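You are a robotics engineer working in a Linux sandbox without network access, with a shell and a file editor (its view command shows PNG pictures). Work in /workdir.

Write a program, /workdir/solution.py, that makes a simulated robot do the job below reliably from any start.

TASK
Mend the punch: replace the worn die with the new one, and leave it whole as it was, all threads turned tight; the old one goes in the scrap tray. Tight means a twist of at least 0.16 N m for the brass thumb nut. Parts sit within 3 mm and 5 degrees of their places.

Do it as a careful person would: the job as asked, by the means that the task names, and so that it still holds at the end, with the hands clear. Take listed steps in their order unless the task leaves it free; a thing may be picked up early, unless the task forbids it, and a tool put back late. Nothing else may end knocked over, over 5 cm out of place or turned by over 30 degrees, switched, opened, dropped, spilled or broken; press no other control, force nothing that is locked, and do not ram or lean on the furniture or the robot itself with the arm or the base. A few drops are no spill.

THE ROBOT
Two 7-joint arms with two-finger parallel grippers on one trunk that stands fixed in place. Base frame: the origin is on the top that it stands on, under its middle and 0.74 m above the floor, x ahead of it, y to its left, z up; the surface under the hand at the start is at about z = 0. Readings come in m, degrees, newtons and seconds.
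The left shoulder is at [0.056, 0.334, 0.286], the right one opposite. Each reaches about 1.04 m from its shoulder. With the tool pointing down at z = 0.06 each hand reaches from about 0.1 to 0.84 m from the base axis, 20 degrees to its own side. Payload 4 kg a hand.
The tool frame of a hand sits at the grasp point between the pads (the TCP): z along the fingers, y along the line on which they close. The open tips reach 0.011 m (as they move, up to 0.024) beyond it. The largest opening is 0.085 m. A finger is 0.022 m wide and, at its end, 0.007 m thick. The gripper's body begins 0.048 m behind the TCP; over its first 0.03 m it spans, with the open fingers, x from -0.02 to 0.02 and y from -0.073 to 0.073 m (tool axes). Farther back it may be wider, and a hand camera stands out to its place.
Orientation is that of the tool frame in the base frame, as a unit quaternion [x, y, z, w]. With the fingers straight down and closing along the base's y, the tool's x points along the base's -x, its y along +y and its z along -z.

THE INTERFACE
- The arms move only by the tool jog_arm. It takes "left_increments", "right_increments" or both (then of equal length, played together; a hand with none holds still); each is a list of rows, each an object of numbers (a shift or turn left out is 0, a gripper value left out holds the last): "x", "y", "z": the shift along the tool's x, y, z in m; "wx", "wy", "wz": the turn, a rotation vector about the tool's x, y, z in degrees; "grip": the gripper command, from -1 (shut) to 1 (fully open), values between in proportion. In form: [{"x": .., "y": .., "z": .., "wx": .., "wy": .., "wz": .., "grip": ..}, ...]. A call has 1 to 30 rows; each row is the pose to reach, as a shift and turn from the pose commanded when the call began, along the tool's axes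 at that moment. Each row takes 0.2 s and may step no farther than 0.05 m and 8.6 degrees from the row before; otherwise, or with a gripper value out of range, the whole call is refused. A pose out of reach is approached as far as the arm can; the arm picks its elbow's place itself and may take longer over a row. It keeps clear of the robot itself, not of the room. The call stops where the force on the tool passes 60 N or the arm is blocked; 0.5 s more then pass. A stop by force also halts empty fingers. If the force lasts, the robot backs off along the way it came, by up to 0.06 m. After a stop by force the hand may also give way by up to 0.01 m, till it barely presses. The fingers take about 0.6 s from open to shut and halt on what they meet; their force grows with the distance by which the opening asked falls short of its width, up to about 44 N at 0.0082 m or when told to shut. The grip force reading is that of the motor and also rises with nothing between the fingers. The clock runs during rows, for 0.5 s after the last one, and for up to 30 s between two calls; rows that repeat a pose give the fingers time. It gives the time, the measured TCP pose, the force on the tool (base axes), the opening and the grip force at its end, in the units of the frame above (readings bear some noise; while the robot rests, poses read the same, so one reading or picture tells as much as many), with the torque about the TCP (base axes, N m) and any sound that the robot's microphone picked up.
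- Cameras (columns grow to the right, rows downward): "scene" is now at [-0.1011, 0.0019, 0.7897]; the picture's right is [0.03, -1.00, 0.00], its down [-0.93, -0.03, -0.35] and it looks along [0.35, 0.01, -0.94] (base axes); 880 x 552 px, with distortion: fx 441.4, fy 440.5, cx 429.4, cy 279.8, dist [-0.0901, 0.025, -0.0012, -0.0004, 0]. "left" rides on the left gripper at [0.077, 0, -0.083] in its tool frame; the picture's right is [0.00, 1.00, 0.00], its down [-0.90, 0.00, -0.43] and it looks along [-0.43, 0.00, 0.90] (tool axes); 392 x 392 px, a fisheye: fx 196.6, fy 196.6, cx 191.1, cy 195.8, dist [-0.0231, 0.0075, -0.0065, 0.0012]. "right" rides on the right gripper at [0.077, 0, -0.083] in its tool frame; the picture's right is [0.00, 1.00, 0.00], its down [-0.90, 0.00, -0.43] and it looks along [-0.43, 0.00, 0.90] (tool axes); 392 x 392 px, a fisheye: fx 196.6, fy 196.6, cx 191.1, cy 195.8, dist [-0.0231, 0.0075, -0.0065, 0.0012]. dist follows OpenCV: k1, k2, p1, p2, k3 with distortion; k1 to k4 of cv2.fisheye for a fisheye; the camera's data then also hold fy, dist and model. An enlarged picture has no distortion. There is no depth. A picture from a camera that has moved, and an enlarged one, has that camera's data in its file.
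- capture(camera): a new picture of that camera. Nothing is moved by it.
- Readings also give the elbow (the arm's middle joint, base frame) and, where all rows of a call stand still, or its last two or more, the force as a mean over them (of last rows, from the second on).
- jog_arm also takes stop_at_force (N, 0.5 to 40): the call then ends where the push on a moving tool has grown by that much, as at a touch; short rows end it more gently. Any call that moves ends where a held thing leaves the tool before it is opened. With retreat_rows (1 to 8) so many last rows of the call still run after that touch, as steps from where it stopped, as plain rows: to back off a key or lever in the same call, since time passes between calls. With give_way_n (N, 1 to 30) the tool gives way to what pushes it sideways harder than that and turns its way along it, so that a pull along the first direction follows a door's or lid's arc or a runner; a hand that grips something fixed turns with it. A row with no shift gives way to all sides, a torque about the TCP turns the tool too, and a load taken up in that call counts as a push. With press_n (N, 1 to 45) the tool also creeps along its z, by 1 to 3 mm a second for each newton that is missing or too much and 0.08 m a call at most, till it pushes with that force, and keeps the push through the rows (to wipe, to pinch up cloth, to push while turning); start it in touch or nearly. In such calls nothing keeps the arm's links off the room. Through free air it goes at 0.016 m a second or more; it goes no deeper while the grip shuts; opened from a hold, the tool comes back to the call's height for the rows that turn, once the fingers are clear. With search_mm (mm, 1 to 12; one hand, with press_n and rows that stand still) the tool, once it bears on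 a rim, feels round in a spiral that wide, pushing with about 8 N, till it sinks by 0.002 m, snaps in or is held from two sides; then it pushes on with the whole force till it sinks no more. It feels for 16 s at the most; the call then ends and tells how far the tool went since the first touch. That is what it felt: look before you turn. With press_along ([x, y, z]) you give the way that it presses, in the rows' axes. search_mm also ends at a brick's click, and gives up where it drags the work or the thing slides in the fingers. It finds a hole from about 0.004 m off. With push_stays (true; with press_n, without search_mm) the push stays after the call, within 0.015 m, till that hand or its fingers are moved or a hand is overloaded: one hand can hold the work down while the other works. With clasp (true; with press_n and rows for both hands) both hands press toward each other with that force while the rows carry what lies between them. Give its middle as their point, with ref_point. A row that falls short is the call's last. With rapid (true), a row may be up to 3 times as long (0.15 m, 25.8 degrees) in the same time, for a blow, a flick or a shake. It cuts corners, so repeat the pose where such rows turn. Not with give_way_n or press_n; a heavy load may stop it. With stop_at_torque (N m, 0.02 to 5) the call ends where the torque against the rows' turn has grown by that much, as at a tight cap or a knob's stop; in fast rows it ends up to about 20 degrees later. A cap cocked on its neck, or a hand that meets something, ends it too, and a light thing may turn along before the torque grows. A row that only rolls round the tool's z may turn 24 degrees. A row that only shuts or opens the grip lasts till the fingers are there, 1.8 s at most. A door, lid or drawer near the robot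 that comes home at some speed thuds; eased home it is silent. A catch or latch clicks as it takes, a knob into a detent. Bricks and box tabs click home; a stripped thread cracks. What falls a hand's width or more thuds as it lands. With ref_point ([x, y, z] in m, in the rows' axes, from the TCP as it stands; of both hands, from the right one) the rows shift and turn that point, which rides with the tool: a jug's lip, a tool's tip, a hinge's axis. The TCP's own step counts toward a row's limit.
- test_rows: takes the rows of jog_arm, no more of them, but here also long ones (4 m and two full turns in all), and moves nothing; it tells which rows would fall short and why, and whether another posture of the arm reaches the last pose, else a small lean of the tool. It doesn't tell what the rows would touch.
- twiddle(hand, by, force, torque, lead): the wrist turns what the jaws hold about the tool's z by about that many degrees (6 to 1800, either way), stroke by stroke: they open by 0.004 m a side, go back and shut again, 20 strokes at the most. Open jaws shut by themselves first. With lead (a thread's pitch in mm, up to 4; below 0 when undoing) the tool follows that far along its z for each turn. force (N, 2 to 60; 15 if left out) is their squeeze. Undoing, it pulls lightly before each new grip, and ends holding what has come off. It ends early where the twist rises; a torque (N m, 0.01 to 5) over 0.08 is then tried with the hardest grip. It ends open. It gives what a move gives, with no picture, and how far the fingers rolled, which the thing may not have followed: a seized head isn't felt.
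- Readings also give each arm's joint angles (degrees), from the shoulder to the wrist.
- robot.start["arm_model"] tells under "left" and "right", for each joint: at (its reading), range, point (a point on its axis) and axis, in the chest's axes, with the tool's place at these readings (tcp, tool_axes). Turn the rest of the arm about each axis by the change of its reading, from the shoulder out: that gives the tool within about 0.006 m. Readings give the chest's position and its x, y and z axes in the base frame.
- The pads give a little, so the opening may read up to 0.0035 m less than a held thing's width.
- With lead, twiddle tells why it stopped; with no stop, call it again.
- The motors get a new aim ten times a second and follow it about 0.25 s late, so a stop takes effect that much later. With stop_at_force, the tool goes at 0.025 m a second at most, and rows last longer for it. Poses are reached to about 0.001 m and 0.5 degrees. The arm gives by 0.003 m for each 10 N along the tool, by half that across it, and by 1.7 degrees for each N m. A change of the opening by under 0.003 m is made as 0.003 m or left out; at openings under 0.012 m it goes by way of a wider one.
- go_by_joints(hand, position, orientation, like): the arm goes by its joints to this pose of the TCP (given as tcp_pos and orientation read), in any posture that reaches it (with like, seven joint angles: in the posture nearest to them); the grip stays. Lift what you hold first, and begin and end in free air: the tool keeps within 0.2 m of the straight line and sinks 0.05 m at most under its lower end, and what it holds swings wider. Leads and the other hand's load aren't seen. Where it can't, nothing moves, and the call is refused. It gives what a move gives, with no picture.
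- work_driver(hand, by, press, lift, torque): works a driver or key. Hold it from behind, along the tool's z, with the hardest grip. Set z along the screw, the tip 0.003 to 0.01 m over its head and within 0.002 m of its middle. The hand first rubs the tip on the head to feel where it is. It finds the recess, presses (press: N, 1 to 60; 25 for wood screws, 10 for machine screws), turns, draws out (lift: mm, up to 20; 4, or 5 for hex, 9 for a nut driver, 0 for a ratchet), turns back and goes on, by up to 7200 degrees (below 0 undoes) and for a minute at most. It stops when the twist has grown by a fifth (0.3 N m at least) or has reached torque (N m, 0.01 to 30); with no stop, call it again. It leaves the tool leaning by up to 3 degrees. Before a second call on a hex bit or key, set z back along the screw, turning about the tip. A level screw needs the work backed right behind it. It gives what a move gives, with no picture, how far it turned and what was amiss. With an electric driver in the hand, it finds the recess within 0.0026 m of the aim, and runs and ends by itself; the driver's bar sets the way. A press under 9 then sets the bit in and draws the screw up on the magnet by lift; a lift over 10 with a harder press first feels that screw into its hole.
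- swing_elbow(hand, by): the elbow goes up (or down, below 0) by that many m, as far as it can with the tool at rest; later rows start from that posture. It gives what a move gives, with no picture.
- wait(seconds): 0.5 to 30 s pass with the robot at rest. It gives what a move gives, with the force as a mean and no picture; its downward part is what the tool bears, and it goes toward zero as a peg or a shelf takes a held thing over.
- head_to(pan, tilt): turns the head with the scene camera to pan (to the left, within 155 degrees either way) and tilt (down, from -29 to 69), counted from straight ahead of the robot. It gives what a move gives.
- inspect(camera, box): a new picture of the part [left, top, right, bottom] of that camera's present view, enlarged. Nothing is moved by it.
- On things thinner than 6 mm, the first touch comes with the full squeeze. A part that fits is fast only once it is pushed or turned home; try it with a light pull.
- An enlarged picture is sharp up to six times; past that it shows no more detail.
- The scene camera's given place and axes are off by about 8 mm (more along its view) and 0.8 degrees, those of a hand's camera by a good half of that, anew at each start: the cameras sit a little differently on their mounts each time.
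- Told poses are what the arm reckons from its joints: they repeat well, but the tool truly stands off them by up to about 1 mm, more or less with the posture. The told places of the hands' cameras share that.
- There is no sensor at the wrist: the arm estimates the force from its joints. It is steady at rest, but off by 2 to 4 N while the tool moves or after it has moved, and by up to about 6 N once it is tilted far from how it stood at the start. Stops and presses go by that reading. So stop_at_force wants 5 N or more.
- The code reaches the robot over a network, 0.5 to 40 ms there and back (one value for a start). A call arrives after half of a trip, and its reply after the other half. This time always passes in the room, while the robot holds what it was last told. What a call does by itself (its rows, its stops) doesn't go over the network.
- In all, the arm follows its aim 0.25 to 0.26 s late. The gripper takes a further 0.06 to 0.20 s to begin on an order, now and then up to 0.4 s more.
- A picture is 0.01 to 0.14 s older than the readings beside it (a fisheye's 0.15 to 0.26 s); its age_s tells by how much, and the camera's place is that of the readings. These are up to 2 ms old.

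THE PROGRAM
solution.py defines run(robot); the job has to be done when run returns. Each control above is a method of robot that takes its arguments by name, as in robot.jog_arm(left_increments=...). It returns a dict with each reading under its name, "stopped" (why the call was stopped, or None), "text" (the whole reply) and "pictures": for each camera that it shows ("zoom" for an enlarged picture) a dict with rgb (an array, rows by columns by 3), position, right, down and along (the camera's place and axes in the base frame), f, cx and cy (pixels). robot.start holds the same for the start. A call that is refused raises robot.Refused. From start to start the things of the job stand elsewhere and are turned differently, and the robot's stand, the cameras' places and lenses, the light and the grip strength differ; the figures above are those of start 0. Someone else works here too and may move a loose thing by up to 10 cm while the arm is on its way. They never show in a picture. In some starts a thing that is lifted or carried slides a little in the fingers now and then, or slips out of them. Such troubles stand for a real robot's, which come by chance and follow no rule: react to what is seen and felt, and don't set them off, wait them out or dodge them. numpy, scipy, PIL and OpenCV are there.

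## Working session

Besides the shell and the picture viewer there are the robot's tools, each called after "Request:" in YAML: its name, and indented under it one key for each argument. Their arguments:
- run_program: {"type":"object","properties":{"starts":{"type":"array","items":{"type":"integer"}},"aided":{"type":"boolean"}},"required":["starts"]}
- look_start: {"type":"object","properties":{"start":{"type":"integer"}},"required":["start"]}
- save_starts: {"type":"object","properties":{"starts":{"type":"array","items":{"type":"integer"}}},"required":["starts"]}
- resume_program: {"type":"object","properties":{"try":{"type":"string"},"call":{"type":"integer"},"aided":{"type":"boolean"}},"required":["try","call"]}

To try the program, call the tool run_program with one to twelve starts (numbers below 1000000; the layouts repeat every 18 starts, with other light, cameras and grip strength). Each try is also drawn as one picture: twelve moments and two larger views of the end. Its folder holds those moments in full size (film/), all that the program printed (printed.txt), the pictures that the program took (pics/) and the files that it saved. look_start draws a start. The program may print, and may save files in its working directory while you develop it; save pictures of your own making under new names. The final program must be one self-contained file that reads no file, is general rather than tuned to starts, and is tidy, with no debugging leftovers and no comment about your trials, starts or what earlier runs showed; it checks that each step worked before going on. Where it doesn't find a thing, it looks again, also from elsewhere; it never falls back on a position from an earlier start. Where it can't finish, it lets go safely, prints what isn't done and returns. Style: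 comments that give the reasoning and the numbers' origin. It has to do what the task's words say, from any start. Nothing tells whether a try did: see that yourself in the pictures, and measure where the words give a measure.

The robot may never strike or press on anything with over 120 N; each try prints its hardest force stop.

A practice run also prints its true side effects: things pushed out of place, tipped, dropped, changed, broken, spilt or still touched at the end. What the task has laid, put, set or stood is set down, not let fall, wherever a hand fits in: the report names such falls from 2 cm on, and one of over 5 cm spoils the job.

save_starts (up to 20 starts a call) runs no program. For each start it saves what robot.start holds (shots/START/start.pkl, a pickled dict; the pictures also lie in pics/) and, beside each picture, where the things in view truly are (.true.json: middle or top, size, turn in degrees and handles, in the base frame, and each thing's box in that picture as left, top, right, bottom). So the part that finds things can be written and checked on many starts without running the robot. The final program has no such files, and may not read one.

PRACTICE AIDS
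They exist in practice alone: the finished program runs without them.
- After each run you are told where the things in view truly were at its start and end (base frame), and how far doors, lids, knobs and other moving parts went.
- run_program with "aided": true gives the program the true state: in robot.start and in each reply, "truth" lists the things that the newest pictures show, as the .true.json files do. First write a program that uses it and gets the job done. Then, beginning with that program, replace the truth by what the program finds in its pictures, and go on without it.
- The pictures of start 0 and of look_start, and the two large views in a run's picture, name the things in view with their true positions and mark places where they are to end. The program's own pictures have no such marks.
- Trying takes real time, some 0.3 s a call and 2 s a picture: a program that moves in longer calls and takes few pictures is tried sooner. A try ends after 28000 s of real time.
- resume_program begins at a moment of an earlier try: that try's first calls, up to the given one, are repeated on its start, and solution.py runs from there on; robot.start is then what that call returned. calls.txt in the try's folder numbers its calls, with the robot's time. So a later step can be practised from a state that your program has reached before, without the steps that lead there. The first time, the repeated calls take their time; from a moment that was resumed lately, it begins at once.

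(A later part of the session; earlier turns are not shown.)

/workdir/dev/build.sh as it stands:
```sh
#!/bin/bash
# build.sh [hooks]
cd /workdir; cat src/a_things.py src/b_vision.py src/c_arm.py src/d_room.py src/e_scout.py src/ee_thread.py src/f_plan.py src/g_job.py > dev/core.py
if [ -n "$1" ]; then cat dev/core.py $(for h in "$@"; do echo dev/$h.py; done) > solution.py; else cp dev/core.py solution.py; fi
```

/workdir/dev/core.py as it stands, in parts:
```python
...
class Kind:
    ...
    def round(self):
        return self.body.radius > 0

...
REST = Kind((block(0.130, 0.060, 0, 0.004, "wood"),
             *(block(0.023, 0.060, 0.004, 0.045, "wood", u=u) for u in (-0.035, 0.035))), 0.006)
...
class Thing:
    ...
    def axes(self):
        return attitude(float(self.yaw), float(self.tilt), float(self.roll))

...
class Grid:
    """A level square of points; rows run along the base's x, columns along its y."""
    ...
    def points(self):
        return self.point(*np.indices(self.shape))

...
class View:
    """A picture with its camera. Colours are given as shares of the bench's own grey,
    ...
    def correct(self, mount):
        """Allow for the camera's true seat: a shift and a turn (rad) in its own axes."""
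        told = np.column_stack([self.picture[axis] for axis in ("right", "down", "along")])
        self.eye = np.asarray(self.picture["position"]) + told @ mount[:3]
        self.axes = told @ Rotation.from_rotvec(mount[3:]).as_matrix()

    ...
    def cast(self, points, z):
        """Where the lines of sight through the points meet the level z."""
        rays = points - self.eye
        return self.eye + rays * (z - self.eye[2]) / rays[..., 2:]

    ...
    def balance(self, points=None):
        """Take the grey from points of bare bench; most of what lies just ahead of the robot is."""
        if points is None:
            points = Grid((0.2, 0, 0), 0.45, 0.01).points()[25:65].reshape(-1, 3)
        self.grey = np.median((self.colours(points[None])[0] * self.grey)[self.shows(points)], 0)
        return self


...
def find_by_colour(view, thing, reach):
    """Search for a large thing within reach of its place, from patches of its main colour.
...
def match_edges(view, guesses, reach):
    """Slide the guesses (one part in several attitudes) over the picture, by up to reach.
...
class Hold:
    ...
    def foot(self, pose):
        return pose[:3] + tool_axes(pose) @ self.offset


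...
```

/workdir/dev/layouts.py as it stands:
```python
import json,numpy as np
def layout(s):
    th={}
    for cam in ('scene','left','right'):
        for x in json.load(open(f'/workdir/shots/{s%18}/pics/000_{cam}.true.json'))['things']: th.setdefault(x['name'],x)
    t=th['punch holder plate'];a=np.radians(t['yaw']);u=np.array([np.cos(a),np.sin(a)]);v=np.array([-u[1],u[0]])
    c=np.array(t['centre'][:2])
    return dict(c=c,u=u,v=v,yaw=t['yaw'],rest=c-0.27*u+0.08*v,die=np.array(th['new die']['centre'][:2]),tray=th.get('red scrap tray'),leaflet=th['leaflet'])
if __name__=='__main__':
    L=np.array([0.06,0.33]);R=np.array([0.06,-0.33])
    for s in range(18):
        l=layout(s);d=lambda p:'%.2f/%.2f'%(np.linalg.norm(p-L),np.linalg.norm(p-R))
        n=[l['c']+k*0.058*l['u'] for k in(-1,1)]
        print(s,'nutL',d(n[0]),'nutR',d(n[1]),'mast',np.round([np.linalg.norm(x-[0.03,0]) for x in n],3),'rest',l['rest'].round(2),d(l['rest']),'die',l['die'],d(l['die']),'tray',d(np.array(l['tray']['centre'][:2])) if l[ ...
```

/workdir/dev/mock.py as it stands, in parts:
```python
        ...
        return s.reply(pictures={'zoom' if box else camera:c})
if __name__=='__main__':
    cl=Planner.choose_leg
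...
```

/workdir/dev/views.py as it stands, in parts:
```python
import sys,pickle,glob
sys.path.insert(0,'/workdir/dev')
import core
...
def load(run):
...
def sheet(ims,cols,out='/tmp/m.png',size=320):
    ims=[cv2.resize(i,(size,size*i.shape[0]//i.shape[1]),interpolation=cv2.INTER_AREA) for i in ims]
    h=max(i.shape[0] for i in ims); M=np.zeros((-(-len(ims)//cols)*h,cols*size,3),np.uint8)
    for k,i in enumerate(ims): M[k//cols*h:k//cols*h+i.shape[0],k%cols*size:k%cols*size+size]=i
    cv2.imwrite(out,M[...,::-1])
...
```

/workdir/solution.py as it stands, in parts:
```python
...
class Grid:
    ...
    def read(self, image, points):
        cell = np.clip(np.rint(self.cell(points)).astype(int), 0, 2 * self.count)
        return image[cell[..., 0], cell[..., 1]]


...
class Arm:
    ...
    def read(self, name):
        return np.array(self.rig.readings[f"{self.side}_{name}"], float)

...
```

```bash
cd /workdir && export OMP_NUM_THREADS=1 && cat > /tmp/t_ear.py <<'EOF'
import sys,json,glob
sys.path.insert(0,'/workdir/dev')
from views import *
def pic(p):
    d=json.load(open(p[:-4]+'.json')); d['rgb']=cv2.imread(p)[...,::-1].copy()
    for k in('position','right','down','along'): d[k]=np.array(d[k])
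    return d
ims=[]
for p in sorted(glob.glob('/workdir/runs/027_start130/pics/*_right.png')+glob.glob('/workdir/runs/027_start130/pics/*_left.png'))[2:16]:
    d=pic(p); v=View(d,())
    c=v.cast(v.eye+v.axes[:,2],0)
    v.balance(Grid(c,0.2,0.01).points().reshape(-1,3))
    out=[]
    im=d['rgb'].copy()
    for s,g in find_by_colour(v,Thing('rest',REST,c,-83),0.25)[:2]:
        e=match_edges(v,[replace(g,yaw=g.yaw+by) for by in range(-12,13,2)],0.015)[:1]
        out.append('c%.2f e%.2f at %s'%(s,e[0][0] if e else 0,g.foot.round(3)))
    print(p[-13:],c.round(2),out); ims.append(im)
sheet(ims,5,size=260)
EOF
python3 /tmp/t_ear.py
```

```text
019_right.png [ 0.18 -0.07  0.  ] ['c0.08 e0.28 at [ 0.507 -0.447  0.   ]', 'c-0.75 e0.00 at [ 0.099 -0.001  0.   ]']
050_right.png [0.32 0.02 0.  ] ['c0.17 e0.40 at [0.661 0.116 0.   ]', 'c0.00 e0.00 at [0.231 0.396 0.   ]']
068_right.png [0.23 0.01 0.  ] ['c0.23 e0.22 at [0.169 0.397 0.   ]', 'c-0.03 e0.00 at [0.239 0.417 0.   ]']
073_right.png [0.09 0.16 0.  ] ['c0.05 e0.00 at [0.313 0.576 0.   ]', 'c-0.22 e0.00 at [0.257 0.52  0.   ]']
077_right.png [ 0.26 -0.03  0.  ] ['c0.14 e0.28 at [ 0.496 -0.449  0.   ]', 'c-0.42 e0.00 at [0.46  0.351 0.   ]']
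203_right.png [ 0.38 -0.36  0.  ] ['c-0.34 e0.00 at [-0.031 -0.268  0.   ]']
219_right.png [ 0.28 -0.59  0.  ] []
223_right.png [ 0.45 -0.43  0.  ] ['c-0.08 e0.00 at [ 0.756 -0.807  0.   ]', 'c-0.21 e0.00 at [ 0.148 -0.749  0.   ]']
239_right.png [ 0.4  -0.41  0.  ] ['c-0.35 e0.00 at [ 0.61  -0.514  0.   ]', 'c-0.50 e0.00 at [ 0.62  -0.806  0.   ]']
267_right.png [ 0.39 -0.56 -0.  ] []
339_right.png [ 0.14 -0.09  0.  ] []
```

View /tmp/m.png

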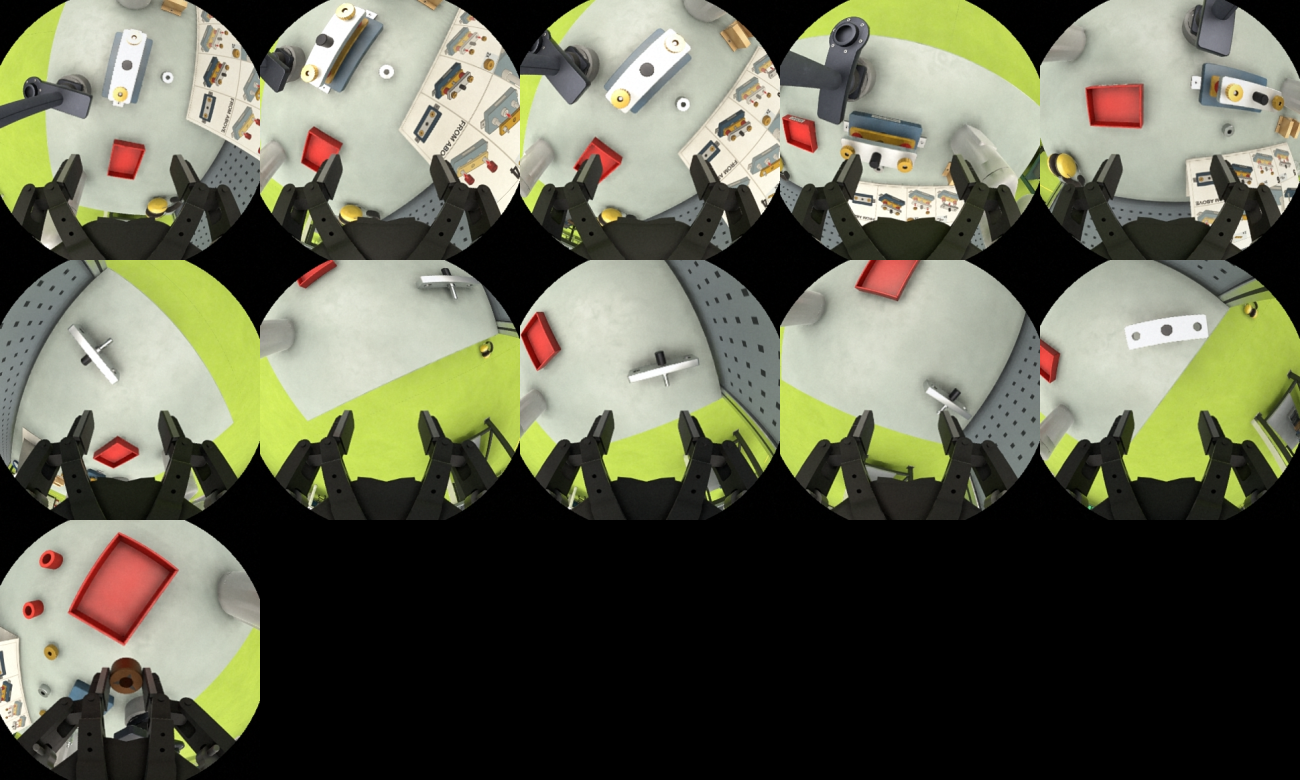

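```bash
cd /workdir && dev/build.sh && cp solution.py /tmp/solution_029.py && rm -rf /tmp/src_v9 && cp -r src /tmp/src_v9 && tail -5 solution.py && awk 'length>120' solution.py | wc -l
```

```text
    except Exception as problem:        # whatever it is, no part may be left hanging in the hand
        print(f"Stopped: {problem}.")
        print("Not done:", "anything" if job.steps is None else "; ".join(
            f"{part.name} to the {goal.name if goal else 'bench'}" for part, goal in job.steps))
    job.leave()
0
```

Request:
run_program:
  starts: [136,137,138,139,140,141,142,143,144,145,146,147]

```text
start 136: the program ran to its end; ended at 861 s after 397 calls; force stops 0; side effects: none; picture: runs/029_start136/film.png
truly, at the start (base frame, m): new die middle [0.126, -0.069, 0.01], turned 58.0 degrees; yellow stripper plate middle [0.139, 0.119, 0.042], turned -77.0 degrees; red urethane spring middle [0.126, 0.175, 0.063], turned -77.0 degrees; red urethane spring middle [0.153, 0.063, 0.063], turned -77.0 degrees; punch holder plate middle [0.139, 0.119, 0.082], turned -77.0 degrees; brass thumb nut middle [0.126, 0.175, 0.104], turned -77.0 degrees; brass thumb nut middle [0.153, 0.063, 0.104], turned -77.0 degrees; worn die middle [0.139, 0.119, 0.026], turned -77.0 degrees; scrap tray top [0.265, -0.149, 0.005], turned -77.0 degrees; leaflet middle [0.395, 0.109, 0.133], turned -77.0 degrees; safety goggles middle [0.351, 0.703, 0.037], turned -92.0 degrees; red scrap tray middle [0.265, -0.149, 0.016], turned -77.0 degrees
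truly, at the end (base frame, m): new die middle [0.139, 0.119, 0.026], turned 129.0 degrees; yellow stripper plate middle [0.14, 0.119, 0.042], turned -77.0 degrees; red urethane spring middle [0.126, 0.175, 0.063], turned -79.0 degrees; red urethane spring middle [0.152, 0.062, 0.063], turned -79.0 degrees; punch holder plate middle [0.14, 0.119, 0.082], turned -77.0 degrees; brass thumb nut middle [0.126, 0.175, 0.104], turned -71.0 degrees; brass thumb nut middle [0.153, 0.063, 0.104], turned -71.0 degrees; worn die middle [0.263, -0.153, 0.015], turned -107.0 degrees; scrap tray top [0.265, -0.149, 0.005], turned -77.0 degrees; safety goggles middle [0.351, 0.703, 0.037], turned -92.0 degrees

start 137: the program ran to its end; ended at 840 s after 399 calls; force stops 0; side effects: none; picture: runs/029_start137/film.png
truly, at the start (base frame, m): new die middle [0.054, 0.091, 0.01], turned 138.0 degrees; yellow stripper plate middle [0.199, 0.124, 0.042], turned -95.0 degrees; red urethane spring middle [0.203, 0.182, 0.063], turned -95.0 degrees; punch holder plate middle [0.199, 0.124, 0.082], turned -95.0 degrees; brass thumb nut middle [0.203, 0.182, 0.104], turned -95.0 degrees; brass thumb nut middle [0.194, 0.066, 0.104], turned -95.0 degrees; scrap tray top [0.236, -0.17, 0.005], turned -95.0 degrees; leaflet middle [0.442, 0.011, 0.133], turned -97.0 degrees; red scrap tray middle [0.236, -0.17, 0.016], turned -95.0 degrees
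truly, at the end (base frame, m): new die middle [0.199, 0.124, 0.026], turned 103.0 degrees; yellow stripper plate middle [0.199, 0.125, 0.042], turned -95.0 degrees; red urethane spring middle [0.204, 0.182, 0.063], turned -99.0 degrees; punch holder plate middle [0.199, 0.125, 0.082], turned -95.0 degrees; brass thumb nut middle [0.203, 0.182, 0.104], turned -95.0 degrees; brass thumb nut middle [0.194, 0.066, 0.104], turned -94.0 degrees; worn die middle [0.231, -0.168, 0.015], turned -146.0 degrees; scrap tray top [0.236, -0.17, 0.005], turned -95.0 degrees

start 138: the program ran to its end; ended at 825 s after 404 calls; force stops 0; side effects: none; picture: runs/029_start138/film.png
truly, at the start (base frame, m): new die middle [0.274, 0.162, 0.01], turned 100.0 degrees; yellow stripper plate middle [0.176, 0.085, 0.042], turned -103.0 degrees; red urethane spring middle [0.19, 0.141, 0.063], turned -103.0 degrees; red urethane spring middle [0.163, 0.029, 0.063], turned -103.0 degrees; punch holder plate middle [0.176, 0.085, 0.082], turned -103.0 degrees; brass thumb nut middle [0.19, 0.141, 0.104], turned -103.0 degrees; brass thumb nut middle [0.163, 0.029, 0.104], turned -103.0 degrees; scrap tray top [0.167, -0.211, 0.005], turned -103.0 degrees; leaflet middle [0.497, 0.091, 0.133], turned -99.0 degrees; safety goggles middle [0.628, 0.512, 0.037], turned -118.0 degrees; red scrap tray middle [0.167, -0.211, 0.016], turned -103.0 degrees
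truly, at the end (base frame, m): new die middle [0.176, 0.085, 0.026], turned 161.0 degrees; yellow stripper plate middle [0.176, 0.085, 0.042], turned -104.0 degrees; red urethane spring middle [0.19, 0.142, 0.063], turned -102.0 degrees; red urethane spring middle [0.162, 0.029, 0.063], turned -102.0 degrees; punch holder plate middle [0.176, 0.085, 0.082], turned -104.0 degrees; brass thumb nut middle [0.19, 0.141, 0.104], turned -100.0 degrees; brass thumb nut middle [0.163, 0.029, 0.104], turned -95.0 degrees; worn die middle [0.164, -0.211, 0.015], turned -146.0 degrees; scrap tray top [0.167, -0.211, 0.005], turned -103.0 degrees; ear defenders middle [0.362, -0.515, 0.041], turned -93.0 degrees
the tray is not where it was; trying again

start 139: the program ran to its end; ended at 877 s after 414 calls; force stops 0; side effects: none; picture: runs/029_start139/film.png
truly, at the start (base frame, m): new die middle [0.081, -0.195, 0.01], turned 0.0 degrees; yellow stripper plate middle [0.148, 0.118, 0.042], turned -90.0 degrees; red urethane spring middle [0.148, 0.176, 0.063], turned -90.0 degrees; red urethane spring middle [0.148, 0.06, 0.063], turned -90.0 degrees; punch holder plate middle [0.148, 0.118, 0.082], turned -90.0 degrees; brass thumb nut middle [0.148, 0.176, 0.104], turned -90.0 degrees; brass thumb nut middle [0.148, 0.06, 0.104], turned -90.0 degrees; scrap tray top [0.189, -0.052, 0.005], turned -137.0 degrees; leaflet middle [0.434, 0.159, 0.133], turned -92.0 degrees; safety goggles middle [0.487, 0.638, 0.037], turned -105.0 degrees; red scrap tray middle [0.189, -0.052, 0.016], turned -137.0 degrees
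truly, at the end (base frame, m): yellow stripper plate middle [0.148, 0.118, 0.042], turned -90.0 degrees; red urethane spring middle [0.147, 0.176, 0.063], turned -90.0 degrees; red urethane spring middle [0.148, 0.06, 0.063], turned -90.0 degrees; punch holder plate middle [0.148, 0.118, 0.082], turned -90.0 degrees; brass thumb nut middle [0.148, 0.176, 0.104], turned 85.0 degrees; brass thumb nut middle [0.148, 0.06, 0.104], turned 84.0 degrees; worn die middle [0.187, -0.05, 0.015], turned -28.0 degrees; scrap tray top [0.189, -0.052, 0.005], turned -137.0 degrees

start 140: the program ran to its end; ended at 907 s after 451 calls; force stops 0; side effects: none; picture: runs/029_start140/film.png
truly, at the start (base frame, m): new die middle [0.166, -0.002, 0.01], turned -94.0 degrees; yellow stripper plate middle [0.134, 0.142, 0.042], turned -82.0 degrees; red urethane spring middle [0.127, 0.2, 0.063], turned -82.0 degrees; red urethane spring middle [0.142, 0.085, 0.063], turned -82.0 degrees; punch holder plate middle [0.134, 0.142, 0.082], turned -82.0 degrees; brass thumb nut middle [0.127, 0.2, 0.104], turned -82.0 degrees; brass thumb nut middle [0.142, 0.085, 0.104], turned -82.0 degrees; scrap tray top [0.233, -0.137, 0.005], turned -82.0 degrees; leaflet middle [0.407, 0.124, 0.133], turned -95.0 degrees; safety goggles middle [0.401, 0.703, 0.037], turned -97.0 degrees; red scrap tray middle [0.233, -0.137, 0.016], turned -82.0 degrees
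truly, at the end (base frame, m): new die middle [0.135, 0.142, 0.026], turned 35.0 degrees; yellow stripper plate middle [0.134, 0.142, 0.042], turned -82.0 degrees; red urethane spring middle [0.126, 0.2, 0.063], turned -94.0 degrees; red urethane spring middle [0.142, 0.085, 0.063], turned -89.0 degrees; punch holder plate middle [0.134, 0.143, 0.082], turned -82.0 degrees; brass thumb nut middle [0.127, 0.2, 0.104], turned 41.0 degrees; brass thumb nut middle [0.142, 0.085, 0.104], turned 86.0 degrees; worn die middle [0.234, -0.142, 0.015], turned -151.0 degrees; scrap tray top [0.233, -0.137, 0.005], turned -82.0 degrees; safety goggles middle [0.401, 0.703, 0.037], turned -97.0 degrees
the left spring is not in the fingers; trying again

start 141: the program ran to its end; ended at 930 s after 450 calls; force stops 0; side effects: none; picture: runs/029_start141/film.png
truly, at the start (base frame, m): new die middle [0.254, -0.423, 0.01], turned -47.0 degrees; yellow stripper plate middle [0.199, -0.26, 0.042], turned -78.0 degrees; red urethane spring middle [0.187, -0.204, 0.063], turned -78.0 degrees; red urethane spring middle [0.21, -0.317, 0.063], turned -78.0 degrees; punch holder plate middle [0.199, -0.26, 0.082], turned -78.0 degrees; brass thumb nut middle [0.187, -0.204, 0.104], turned -78.0 degrees; brass thumb nut middle [0.21, -0.317, 0.104], turned -78.0 degrees; worn die middle [0.199, -0.26, 0.026], turned -78.0 degrees; scrap tray top [0.166, -0.559, 0.005], turned 17.0 degrees; leaflet middle [0.421, -0.234, 0.133], turned -88.0 degrees; ear defenders middle [0.622, -0.724, 0.041], turned -68.0 degrees; red scrap tray middle [0.166, -0.559, 0.016], turned 17.0 degrees; safety goggles middle [0.426, 0.318, 0.037], turned -93.0 degrees
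truly, at the end (base frame, m): yellow stripper plate middle [0.198, -0.261, 0.042], turned -78.0 degrees; red urethane spring middle [0.187, -0.204, 0.063], turned -82.0 degrees; red urethane spring middle [0.21, -0.318, 0.063], turned -82.0 degrees; punch holder plate middle [0.199, -0.261, 0.082], turned -78.0 degrees; brass thumb nut middle [0.187, -0.204, 0.104], turned 96.0 degrees; brass thumb nut middle [0.21, -0.317, 0.104], turned -78.0 degrees; worn die middle [0.177, -0.546, 0.015], turned 74.0 degrees; scrap tray top [0.166, -0.559, 0.005], turned 17.0 degrees; red scrap tray middle [0.166, -0.559, 0.016], turned 17.0 degrees

start 142: the program ran to its end; ended at 948 s after 453 calls; force stops 0; side effects: none; picture: runs/029_start142/film.png
truly, at the start (base frame, m): new die middle [0.234, 0.022, 0.01], turned -123.0 degrees; yellow stripper plate middle [0.18, 0.158, 0.042], turned -89.0 degrees; red urethane spring middle [0.179, 0.216, 0.063], turned -89.0 degrees; red urethane spring middle [0.182, 0.1, 0.063], turned -89.0 degrees; punch holder plate middle [0.18, 0.158, 0.082], turned -89.0 degrees; brass thumb nut middle [0.179, 0.216, 0.104], turned -89.0 degrees; brass thumb nut middle [0.182, 0.1, 0.104], turned -89.0 degrees; scrap tray top [0.248, -0.13, 0.005], turned -89.0 degrees; leaflet middle [0.443, 0.266, 0.133], turned -77.0 degrees; red scrap tray middle [0.248, -0.13, 0.016], turned -89.0 degrees; safety goggles middle [0.507, 0.687, 0.037], turned -104.0 degrees
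truly, at the end (base frame, m): new die middle [0.18, 0.158, 0.026], turned -28.0 degrees; yellow stripper plate middle [0.181, 0.159, 0.042], turned -89.0 degrees; red urethane spring middle [0.179, 0.216, 0.063], turned -88.0 degrees; red urethane spring middle [0.182, 0.1, 0.063], turned -87.0 degrees; punch holder plate middle [0.18, 0.159, 0.082], turned -89.0 degrees; brass thumb nut middle [0.179, 0.216, 0.104], turned 87.0 degrees; brass thumb nut middle [0.182, 0.1, 0.104], turned 85.0 degrees; worn die middle [0.247, -0.129, 0.015], turned -134.0 degrees; scrap tray top [0.248, -0.13, 0.005], turned -89.0 degrees
the tray is not where it was; trying again
the new die is not in the fingers; trying again
the new die is not where it was; trying again

start 143: the program ran to its end; ended at 852 s after 405 calls; force stops 0; side effects: none; picture: runs/029_start143/film.png
truly, at the start (base frame, m): new die middle [0.124, -0.031, 0.01], turned -89.0 degrees; yellow stripper plate middle [0.21, -0.157, 0.042], turned -75.0 degrees; red urethane spring middle [0.195, -0.1, 0.063], turned -75.0 degrees; red urethane spring middle [0.224, -0.213, 0.063], turned -75.0 degrees; punch holder plate middle [0.21, -0.157, 0.082], turned -75.0 degrees; brass thumb nut middle [0.195, -0.1, 0.104], turned -75.0 degrees; brass thumb nut middle [0.224, -0.213, 0.104], turned -75.0 degrees; worn die middle [0.21, -0.157, 0.026], turned -75.0 degrees; scrap tray top [0.271, -0.379, 0.005], turned 102.0 degrees; leaflet middle [0.412, 0.008, 0.133], turned -70.0 degrees; red scrap tray middle [0.271, -0.379, 0.016], turned 102.0 degrees; ear defenders middle [0.655, -0.598, 0.041], turned -65.0 degrees
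truly, at the end (base frame, m): yellow stripper plate middle [0.21, -0.157, 0.042], turned -75.0 degrees; red urethane spring middle [0.194, -0.1, 0.063], turned -75.0 degrees; red urethane spring middle [0.224, -0.213, 0.063], turned -75.0 degrees; punch holder plate middle [0.21, -0.157, 0.082], turned -75.0 degrees; brass thumb nut middle [0.195, -0.1, 0.104], turned 96.0 degrees; brass thumb nut middle [0.224, -0.213, 0.104], turned 95.0 degrees; worn die middle [0.268, -0.383, 0.015], turned -49.0 degrees; scrap tray top [0.271, -0.379, 0.005], turned 102.0 degrees

start 144: the program ran to its end; ended at 905 s after 442 calls; force stops 0; side effects: none; picture: runs/029_start144/film.png
truly, at the start (base frame, m): new die middle [0.045, -0.131, 0.01], turned -87.0 degrees; yellow stripper plate middle [0.143, 0.107, 0.042], turned -88.0 degrees; red urethane spring middle [0.141, 0.165, 0.063], turned -88.0 degrees; red urethane spring middle [0.145, 0.049, 0.063], turned -88.0 degrees; punch holder plate middle [0.143, 0.107, 0.082], turned -88.0 degrees; brass thumb nut middle [0.141, 0.165, 0.104], turned -88.0 degrees; brass thumb nut middle [0.145, 0.049, 0.104], turned -88.0 degrees; scrap tray top [0.214, -0.18, 0.005], turned -88.0 degrees; leaflet middle [0.397, 0.177, 0.133], turned -94.0 degrees; red scrap tray middle [0.214, -0.18, 0.016], turned -88.0 degrees
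truly, at the end (base frame, m): new die middle [0.143, 0.108, 0.026], turned -56.0 degrees; yellow stripper plate middle [0.143, 0.108, 0.042], turned -88.0 degrees; red urethane spring middle [0.141, 0.165, 0.063], turned -86.0 degrees; red urethane spring middle [0.145, 0.05, 0.063], turned -86.0 degrees; punch holder plate middle [0.143, 0.108, 0.082], turned -88.0 degrees; brass thumb nut middle [0.141, 0.165, 0.104], turned 86.0 degrees; brass thumb nut middle [0.145, 0.049, 0.104], turned 158.0 degrees; worn die middle [0.213, -0.18, 0.015], turned -150.0 degrees; scrap tray top [0.214, -0.18, 0.005], turned -88.0 degrees; safety goggles middle [0.462, 0.64, 0.037], turned -103.0 degrees
the right nut is not in the fingers; trying again

start 145: the program ran to its end; ended at 838 s after 409 calls; force stops 0; side effects: none; picture: runs/029_start145/film.png
truly, at the start (base frame, m): new die middle [0.025, -0.155, 0.01], turned -45.0 degrees; yellow stripper plate middle [0.156, -0.022, 0.042], turned -91.0 degrees; red urethane spring middle [0.158, 0.036, 0.063], turned -91.0 degrees; red urethane spring middle [0.155, -0.08, 0.063], turned -91.0 degrees; punch holder plate middle [0.156, -0.022, 0.082], turned -91.0 degrees; brass thumb nut middle [0.158, 0.036, 0.104], turned -91.0 degrees; brass thumb nut middle [0.155, -0.08, 0.104], turned -91.0 degrees; scrap tray top [0.21, -0.313, 0.005], turned -91.0 degrees; leaflet middle [0.459, 0.035, 0.133], turned -98.0 degrees; ear defenders middle [0.465, -0.569, 0.041], turned -81.0 degrees; red scrap tray middle [0.21, -0.313, 0.016], turned -91.0 degrees
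truly, at the end (base frame, m): new die middle [0.157, -0.022, 0.026], turned -105.0 degrees; yellow stripper plate middle [0.157, -0.022, 0.042], turned -91.0 degrees; red urethane spring middle [0.157, 0.035, 0.063], turned -92.0 degrees; red urethane spring middle [0.156, -0.08, 0.063], turned -93.0 degrees; punch holder plate middle [0.156, -0.022, 0.082], turned -91.0 degrees; brass thumb nut middle [0.158, 0.036, 0.104], turned -87.0 degrees; brass thumb nut middle [0.155, -0.08, 0.104], turned 88.0 degrees; worn die middle [0.222, -0.318, 0.015], turned -139.0 degrees; scrap tray top [0.21, -0.313, 0.005], turned -91.0 degrees; ear defenders middle [0.465, -0.569, 0.041], turned -81.0 degrees

start 146: the program ran to its end; ended at 1164 s after 576 calls; force stops 0; side effects: none; picture: runs/029_start146/film.png
truly, at the start (base frame, m): new die middle [0.107, -0.059, 0.01], turned -128.0 degrees; yellow stripper plate middle [0.161, 0.082, 0.042], turned -95.0 degrees; red urethane spring middle [0.166, 0.14, 0.063], turned -95.0 degrees; red urethane spring middle [0.156, 0.024, 0.063], turned -95.0 degrees; punch holder plate middle [0.161, 0.082, 0.082], turned -95.0 degrees; brass thumb nut middle [0.166, 0.14, 0.104], turned -95.0 degrees; brass thumb nut middle [0.156, 0.024, 0.104], turned -95.0 degrees; scrap tray top [0.195, -0.212, 0.005], turned -95.0 degrees; leaflet middle [0.403, 0.001, 0.133], turned -93.0 degrees; red scrap tray middle [0.195, -0.212, 0.016], turned -95.0 degrees; ear defenders middle [0.432, -0.484, 0.041], turned -85.0 degrees
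truly, at the end (base frame, m): new die middle [0.162, 0.082, 0.026], turned -73.0 degrees; yellow stripper plate middle [0.161, 0.082, 0.042], turned -95.0 degrees; red urethane spring middle [0.166, 0.14, 0.063], turned -99.0 degrees; red urethane spring middle [0.156, 0.025, 0.063], turned -85.0 degrees; punch holder plate middle [0.161, 0.083, 0.082], turned -95.0 degrees; brass thumb nut middle [0.166, 0.14, 0.104], turned 137.0 degrees; brass thumb nut middle [0.156, 0.024, 0.104], turned -94.0 degrees; worn die middle [0.193, -0.216, 0.015], turned -119.0 degrees; scrap tray top [0.195, -0.212, 0.005], turned -95.0 degrees
the left nut is not in the fingers; trying again

start 147: the program ran to its end; ended at 891 s after 428 calls; force stops 0; side effects: none; picture: runs/029_start147/film.png
truly, at the start (base frame, m): new die middle [0.004, -0.149, 0.01], turned -6.0 degrees; yellow stripper plate middle [0.172, -0.016, 0.042], turned -100.0 degrees; red urethane spring middle [0.182, 0.041, 0.063], turned -100.0 degrees; red urethane spring middle [0.162, -0.073, 0.063], turned -100.0 degrees; punch holder plate middle [0.172, -0.016, 0.082], turned -100.0 degrees; brass thumb nut middle [0.182, 0.041, 0.104], turned -100.0 degrees; brass thumb nut middle [0.162, -0.073, 0.104], turned -100.0 degrees; worn die middle [0.172, -0.016, 0.026], turned -100.0 degrees; scrap tray top [0.18, -0.312, 0.005], turned -100.0 degrees; leaflet middle [0.42, -0.169, 0.133], turned -110.0 degrees; ear defenders middle [0.391, -0.604, 0.041], turned -90.0 degrees; red scrap tray middle [0.18, -0.312, 0.016], turned -100.0 degrees
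truly, at the end (base frame, m): yellow stripper plate middle [0.172, -0.016, 0.042], turned -100.0 degrees; red urethane spring middle [0.182, 0.04, 0.063], turned -96.0 degrees; red urethane spring middle [0.162, -0.074, 0.063], turned -96.0 degrees; punch holder plate middle [0.172, -0.016, 0.082], turned -100.0 degrees; brass thumb nut middle [0.182, 0.041, 0.104], turned -96.0 degrees; brass thumb nut middle [0.162, -0.073, 0.104], turned -95.0 degrees; worn die middle [0.179, -0.282, 0.015], turned -98.0 degrees; scrap tray top [0.18, -0.312, 0.005], turned -100.0 degrees; ear defenders middle [0.391, -0.604, 0.041], turned -90.0 degrees
the new die is not where it was; trying again
```

```bash
cd /workdir && for s in 137 139 141 143 147; do echo $s $(ls runs/029_start$s/pics/*.png | xargs -n1 basename | sed 's/.png//; s/_zoom/z/; s/_right/r/; s/_left/l/; s/_scene/s/' | tail -32 | tr '\n' ' '); done; ls runs/029_start139 runs/029_start139/film; cat dev/pp.py
```

```text
137 174z 185z 190z 201z 206z 217z 222z 234z 239z 248r 254z 260z 267z 273z 278z 287z 293z 299z 306z 312z 319z 326z 332z 337z 345z 351z 356z 364z 398z 403z 411z 447z
139 196z 207z 212z 223z 228z 239z 244z 253r 259z 264z 275z 280z 287z 294z 299z 306z 313z 318z 325z 332z 337z 344z 350z 356z 363z 369z 374z 382z 418z 423z 430z 464z
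141 232z 238z 248z 254z 264z 271z 280l 287z 292z 302z 308z 315z 320z 328z 333z 340z 346z 352z 359z 365z 371z 378z 384z 389z 397z 403z 408z 415z 451z 456z 464z 499z
143 187z 192z 203z 209z 219z 225z 235z 241z 249l 255z 261z 268z 273z 281z 286z 293z 300z 305z 312z 319z 324z 331z 337z 343z 350z 356z 361z 369z 405z 410z 418z 454z
147 228z 234z 245r 251z 256z 262r 264z 268z 272z 278z 289z 294z 302z 308z 313z 321z 327z 332z 339z 346z 351z 358z 364z 370z 377z 383z 388z 396z 430z 435z 442z 478z
runs/029_start139:
calls.txt
film
film.png
pics
printed.txt
solution.py

runs/029_start139/film:
00_0s.png
01_33s.png
02_71s.png
03_96s.png
04_142s.png
05_203s.png
06_287s.png
07_397s.png
08_551s.png
09_649s.png
10_766s.png
11_877s.png
import sys,glob,cv2,numpy as np
sys.path.insert(0,'/workdir/dev')
from views import sheet
run=sys.argv[1]; ims=[]
for n in sys.argv[2:]:
    p=glob.glob(f'/workdir/runs/{run}/pics/{int(n):03d}_*.png')[0]; im=cv2.imread(p)[...,::-1].copy()
    cv2.putText(im,p.split('/')[-1],(4,im.shape[1]//18),0,im.shape[1]/600,(255,0,255),max(1,im.shape[1]//400)); ims.append(im)
sheet(ims,4)
```

```bash
cd /workdir && cat > /tmp/chk.py <<'EOF'
import sys,glob,cv2
sys.path.insert(0,'/workdir/dev')
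from views import sheet
ims=[]
for s in (137,139,141,143,147):
    ps=sorted(glob.glob(f'/workdir/runs/029_start{s}/pics/*.png'))
    for k in (-19,-16,-10,-7,-1):
        im=cv2.imread(ps[k])[...,::-1].copy()
        cv2.putText(im,f"{s} "+ps[k].split('/')[-1][:3],(4,im.shape[1]//12),0,im.shape[1]/400,(255,0,255),max(1,im.shape[1]//250)); ims.append(im)
sheet(ims,5,size=250)
EOF
python3 /tmp/chk.py
```

```text
(no output)
```

View /tmp/m.png

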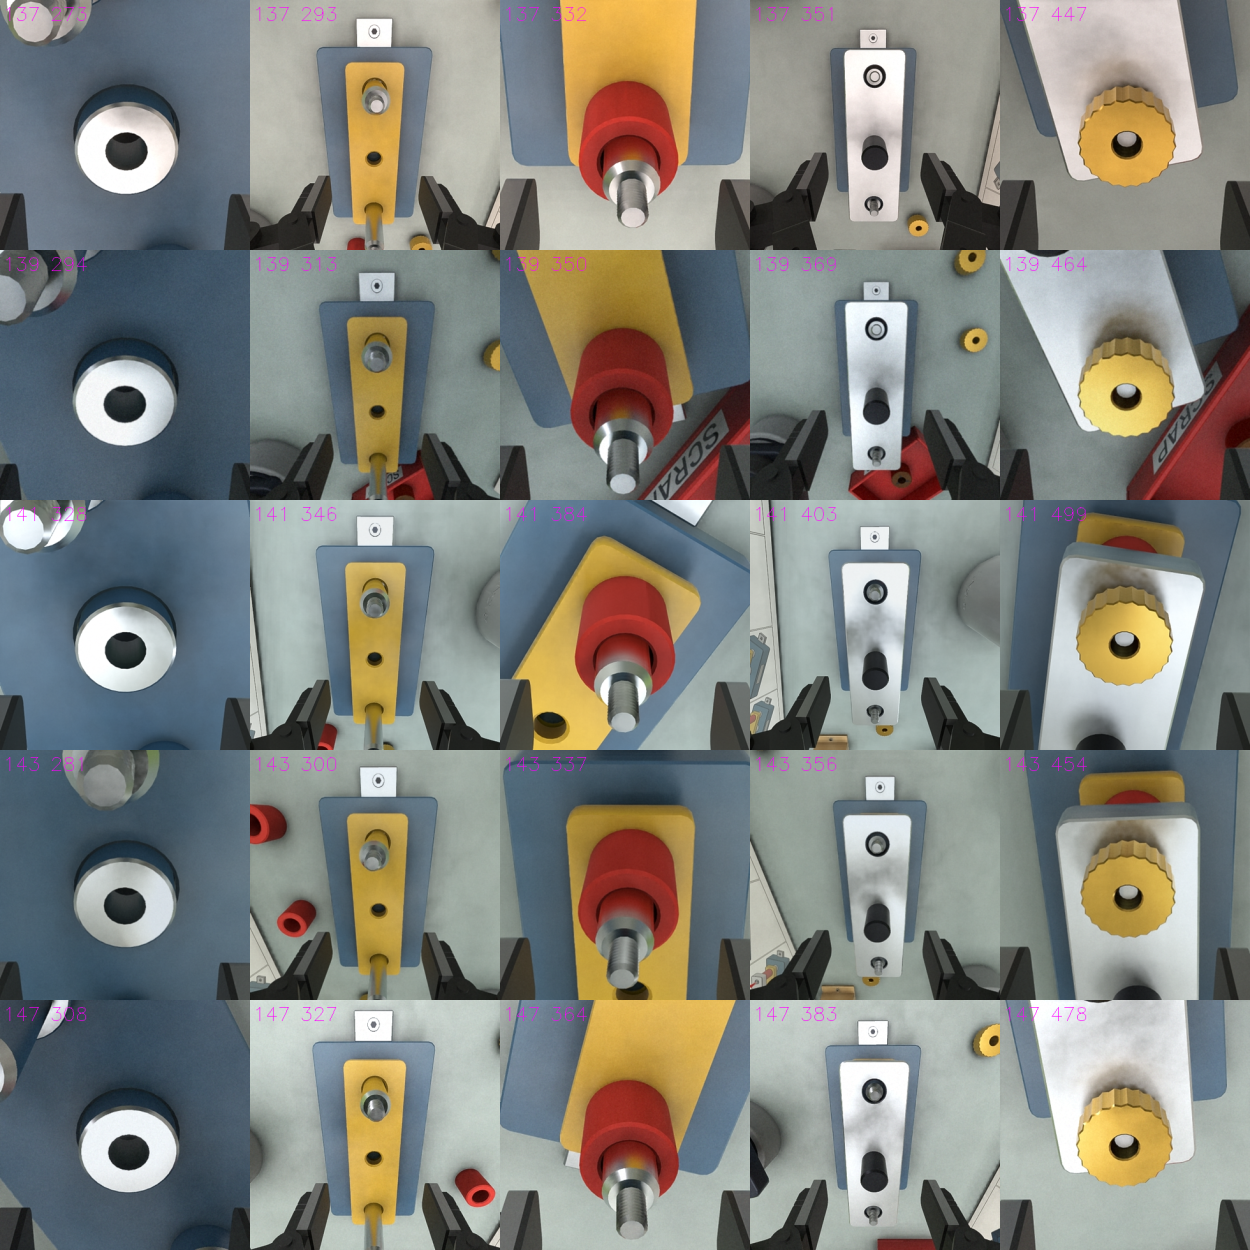

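View /workdir/runs/029_start146/film.png

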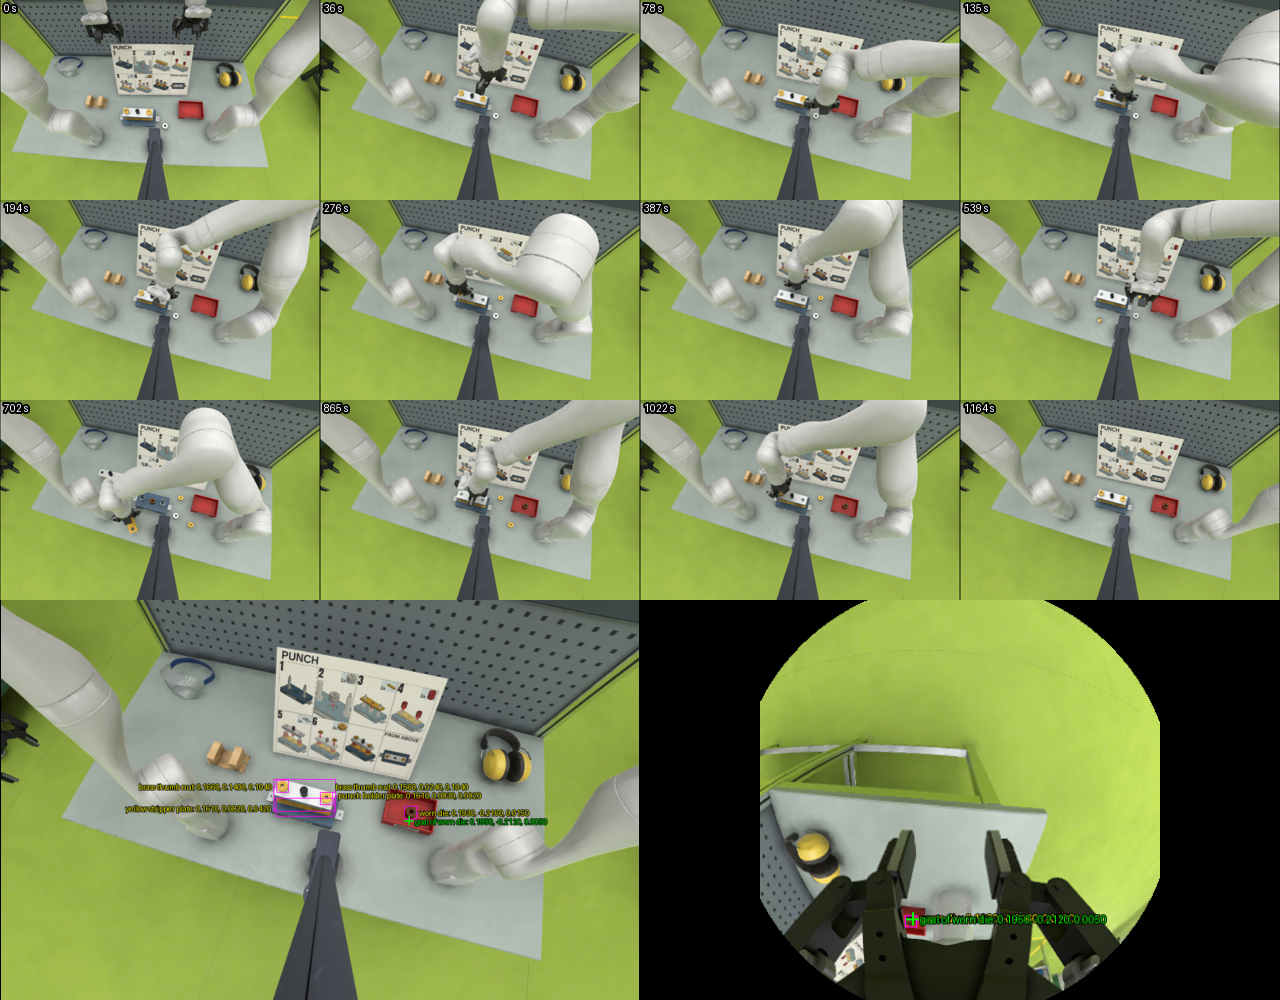

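```bash
cd /workdir && cat src/ee_thread.py; cmp solution.py runs/029_start147/solution.py && echo same; grep -n twiddle runs/029_start147/calls.txt | cut -c1-300; tail -12 runs/029_start147/calls.txt | cut -c1-220; cat runs/029_*/printed.txt
```

```text
# ------------------------------------------------------------------------- turning nuts

PITCH = 0.00125     # M8 studs
THREAD = 2160       # a nut sits about six turns deep
TIGHT = 0.35        # N m; twice the 0.16 asked, since the arm only estimates the twist
ROLL_STEP = 15      # a row; a faster roll throws the elbow about


class Thread:
    """A stud, and how the hand turns the nut that it grips there: in strokes through a sweep of yaws."""

    def __init__(self, arm, seat, sweep):
        self.arm, self.seat, self.sweep = arm, seat, sweep
        self.undone = 0     # how far its nut has been turned off
        self.axis = None    # where the hand stood over it at the first stroke

    def in_sweep(self, pose):
        return self.sweep.mean() + wrap(pose[3] - self.sweep.mean())

    def roll_rows(self, yaw, place):
        """Rows that roll the hand to a yaw within the sweep, and bring it to that place."""
        pose = self.arm.pose
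        change = np.r_[(place - pose[:3]) @ tool_axes(pose), self.in_sweep(pose) - yaw]
        shares = np.linspace(0, 1, int(abs(change[3]) / (ROLL_STEP + 0.5)) + 2)[1:]
        return [dict(zip(("x", "y", "z", "wz"), (t * change).tolist())) for t in shares]

    def regrip(self, yaw):
        """Open, roll back and grip the nut again, at the height to which it has come."""
        middle = self.seat.middle + min(self.undone, THREAD) / 360 * PITCH * UP
        height = poses_for(middle, plain_grip(self.arm, NUT).middle, yaw, 0)[2]
        rows = self.roll_rows(yaw, np.r_[self.axis, height])
        self.arm.jog([{"grip": grip_value(NUT.width + 0.009)}] + rows + [rows[-1] | {"grip": -1}])
        self.arm.check_hold()

    def stroke(self, yaw, push=0.0, **options):
        """Turn the nut to a yaw, following its thread. Returns whether it got there."""
        arm, before = self.arm, self.in_sweep(self.arm.told_pose)
        done = arm.jog(self.roll_rows(yaw, arm.pose[:3] + ((yaw - before) / 360 * PITCH - push) * UP), **options)
        self.undone += self.in_sweep(arm.told_pose) - before
        arm.check_hold()
        return done

    def unscrew(self):
        """Turn the nut till a light pull brings it away."""
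        arm, self.axis = self.arm, self.arm.pose[:2]
        for count in range(2 * THREAD // np.ptp(self.sweep)):
            if self.undone > THREAD - 45:
                # Where the thread still holds, the hand stays put and the arm pulls with 15 N.
                before = arm.told_pose[2]
                arm.jog([{"z": -0.003}] + [{"z": -0.006}] * 2)
                arm.check_hold()
                if arm.told_pose[2] - before > 0.004:
                    return
                arm.jog([{"z": 0.003}, {"z": 0.006}])
            if count:
                self.regrip(self.sweep[0])
            self.stroke(self.sweep[-1])
        arm.let_go()
        raise Missed(f"the {self.seat.name} does not come off")

    def screw_on(self):
        """Run the nut, which rests on the stud, down and turn it tight."""
        arm, self.axis = self.arm, self.arm.pose[:2]
        self.undone, stops = THREAD, 0
        # The first stroke presses by 1.5 mm (5 N), so that the thread takes.
        running = self.stroke(self.sweep[0], 0.0015, stop_at_torque=0.4)
        while self.undone > (-360 if running else 360):
            stops = 0 if running else stops + 1
            if stops == 2:
                self.unscrew()
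                raise Trouble(f"the {self.seat.name} binds on its thread")
            self.regrip(self.sweep[-1])
            running = self.stroke(self.sweep[0], stop_at_torque=0.4)
        # A fast stop lets the nut spring back, and may come early; so the rest goes in slow quarter turns.
        quarters, self.undone = 2 + max(round(self.undone / 90), 0), 0
        for torque in [TIGHT] * quarters + [0.75 * TIGHT]:      # weak fingers may slip before the full twist
            self.regrip(self.sweep.mean())
            reply = arm.rig.call("twiddle", hand=arm.side, by=90, lead=1000 * PITCH, torque=torque)
            arm.forget_aim()
            if "rose to the torque" in (reply["stopped"] or ""):
                return arm.let_go()
        arm.let_go()
        raise Lost(f"the {self.seat.name} does not get tight")
same
376:376 746.7 s twiddle
421:421 878.7 s twiddle
417 859.1 s jog_arm
418 863.5 s jog_arm
419 864.8 s jog_arm
420 867.5 s jog_arm
421 878.7 s twiddle
422 879.4 s jog_arm
423 880.5 s jog_arm
424 881.6 s wait
425 881.6 s inspect
426 881.8 s test_rows
427 886.3 s jog_arm
428 890.6 s jog_arm
the tray is not where it was; trying again
the left spring is not in the fingers; trying again
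the tray is not where it was; trying again
the new die is not in the fingers; trying again
the new die is not where it was; trying again
the right nut is not in the fingers; trying again
the left nut is not in the fingers; trying again
the new die is not where it was; trying again
```

```bash
cd /workdir && python3 - <<'EOF'
import ast,re,collections
src=open('solution.py').read(); t=ast.parse(src)
words=collections.Counter(re.findall(r'[A-Za-z_]\w*',src))
names=set()
for n in ast.walk(t):
    if isinstance(n,(ast.FunctionDef,ast.ClassDef)): names.add(n.name)
    elif isinstance(n,ast.Name) and isinstance(n.ctx,ast.Store): names.add(n.id)
    elif isinstance(n,ast.alias): names.add((n.asname or n.name).split('.')[0])
    elif isinstance(n,ast.Attribute) and isinstance(n.ctx,ast.Store): names.add(n.attr)
print('used once:',[n for n in names if words[n]<2])
for f in ast.walk(t):
    if isinstance(f,ast.FunctionDef):
        st={n.id for n in ast.walk(f) if isinstance(n,ast.Name) and isinstance(n.ctx,ast.Store)}|{a.arg for a in f.args.args}
        ld={n.id for n in ast.walk(f) if isinstance(n,ast.Name) and isinstance(n.ctx,ast.Load)}
        u=st-ld-{'_','self'}
        if u: print(f.name,u)
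EOF
grep -nEi "truth|open\(|pickle|imwrite|\btrial|debug|earlier run|start [0-9]|layout|TODO|sleep" solution.py; grep -n "print(" solution.py; wc solution.py
```

```text
used once: []
1364:        layout = [mark.top - middle for mark in marks]
1368:            return middle + (*unknown[6:8], 0) + Rotation.from_rotvec((0, 0, unknown[8])).apply(layout)
1919:                print(f"{trouble}; looking again")
1938:                print(f"The {arm.side} hand could not be drawn back.")
1976:                print(f"{trouble}; trying again")
2143:        print(f"Stopped: {problem}.")
2144:        print("Not done:", "anything" if job.steps is None else "; ".join(
  2146  13935 111716 solution.py
```

```bash
cd /workdir && export OMP_NUM_THREADS=1 && sed "s/^if __name__=='__main__':/_s=Scout.spot\nScout.spot=lambda self,view,thing,reach,**k: False if view.picture.get('model')=='radial' and not thing.kind.bores else _s(self,view,thing,reach,**k)\n_m=Scout.measure_punch\ndef _mm(self,arm,*a):\n    print(' [measure',arm.side+']',end=''); return _m(self,arm,*a)\nScout.measure_punch=_mm\nif __name__=='__main__':/" dev/mock.py > /tmp/mock_norest.py && (python3 /tmp/mock_norest.py 1 4 > /tmp/a.txt 2>&1 & python3 /tmp/mock_norest.py 3 17 > /tmp/b.txt 2>&1; wait); cat /tmp/a.txt /tmp/b.txt | cut -c1-420; cmp solution.py /tmp/solution_029.py && echo "solution.py unchanged"
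```

```text
1 [measure left] [measure right]  nut r0(0.01,0.12)  nut r0(-0.11,0.11)  hol r0(-0.27,0.08)  spr r0(0.24,0.19)  spr r0(-0.18,-0.03)  str r0(0.33,0.25)  die r0(0.29,0.07)>-17  die r-17(0.12,0.10)* | sim 839 calls 416 pics 62 cpu 30
4 [measure right]  nut r0(0.12,0.12)  nut r0(-0.13,0.10)  hol r10(-0.27,0.09)  spr r0(0.19,0.19)  spr r0(0.28,0.19)  str r0(0.23,0.29)  die r0(0.29,0.06)>-10 | sim 779 calls 388 pics 56 cpu 29
3 [measure left] [measure right]  nut r0(-0.13,0.12)  nut r0(-0.18,-0.02)  hol r0(-0.27,0.08)  spr r0(-0.04,0.11)  spr r0(-0.21,0.19)  str r0(-0.31,0.21)  die r0(0.28,0.06)>-24  die r-17(0.06,0.11)* | sim 849 calls 430 pics 66 cpu 29
17 [measure left]  nut l0(0.15,0.12)  nut l0(-0.15,0.05)  hol l0(-0.27,0.08)  spr l0(0.07,0.10)  spr l0(-0.20,-0.01)  str l0(-0.03,-0.13)  die l0(0.23,0.00)>10 | sim 752 calls 382 pics 55 cpu 27
solution.py unchanged
```

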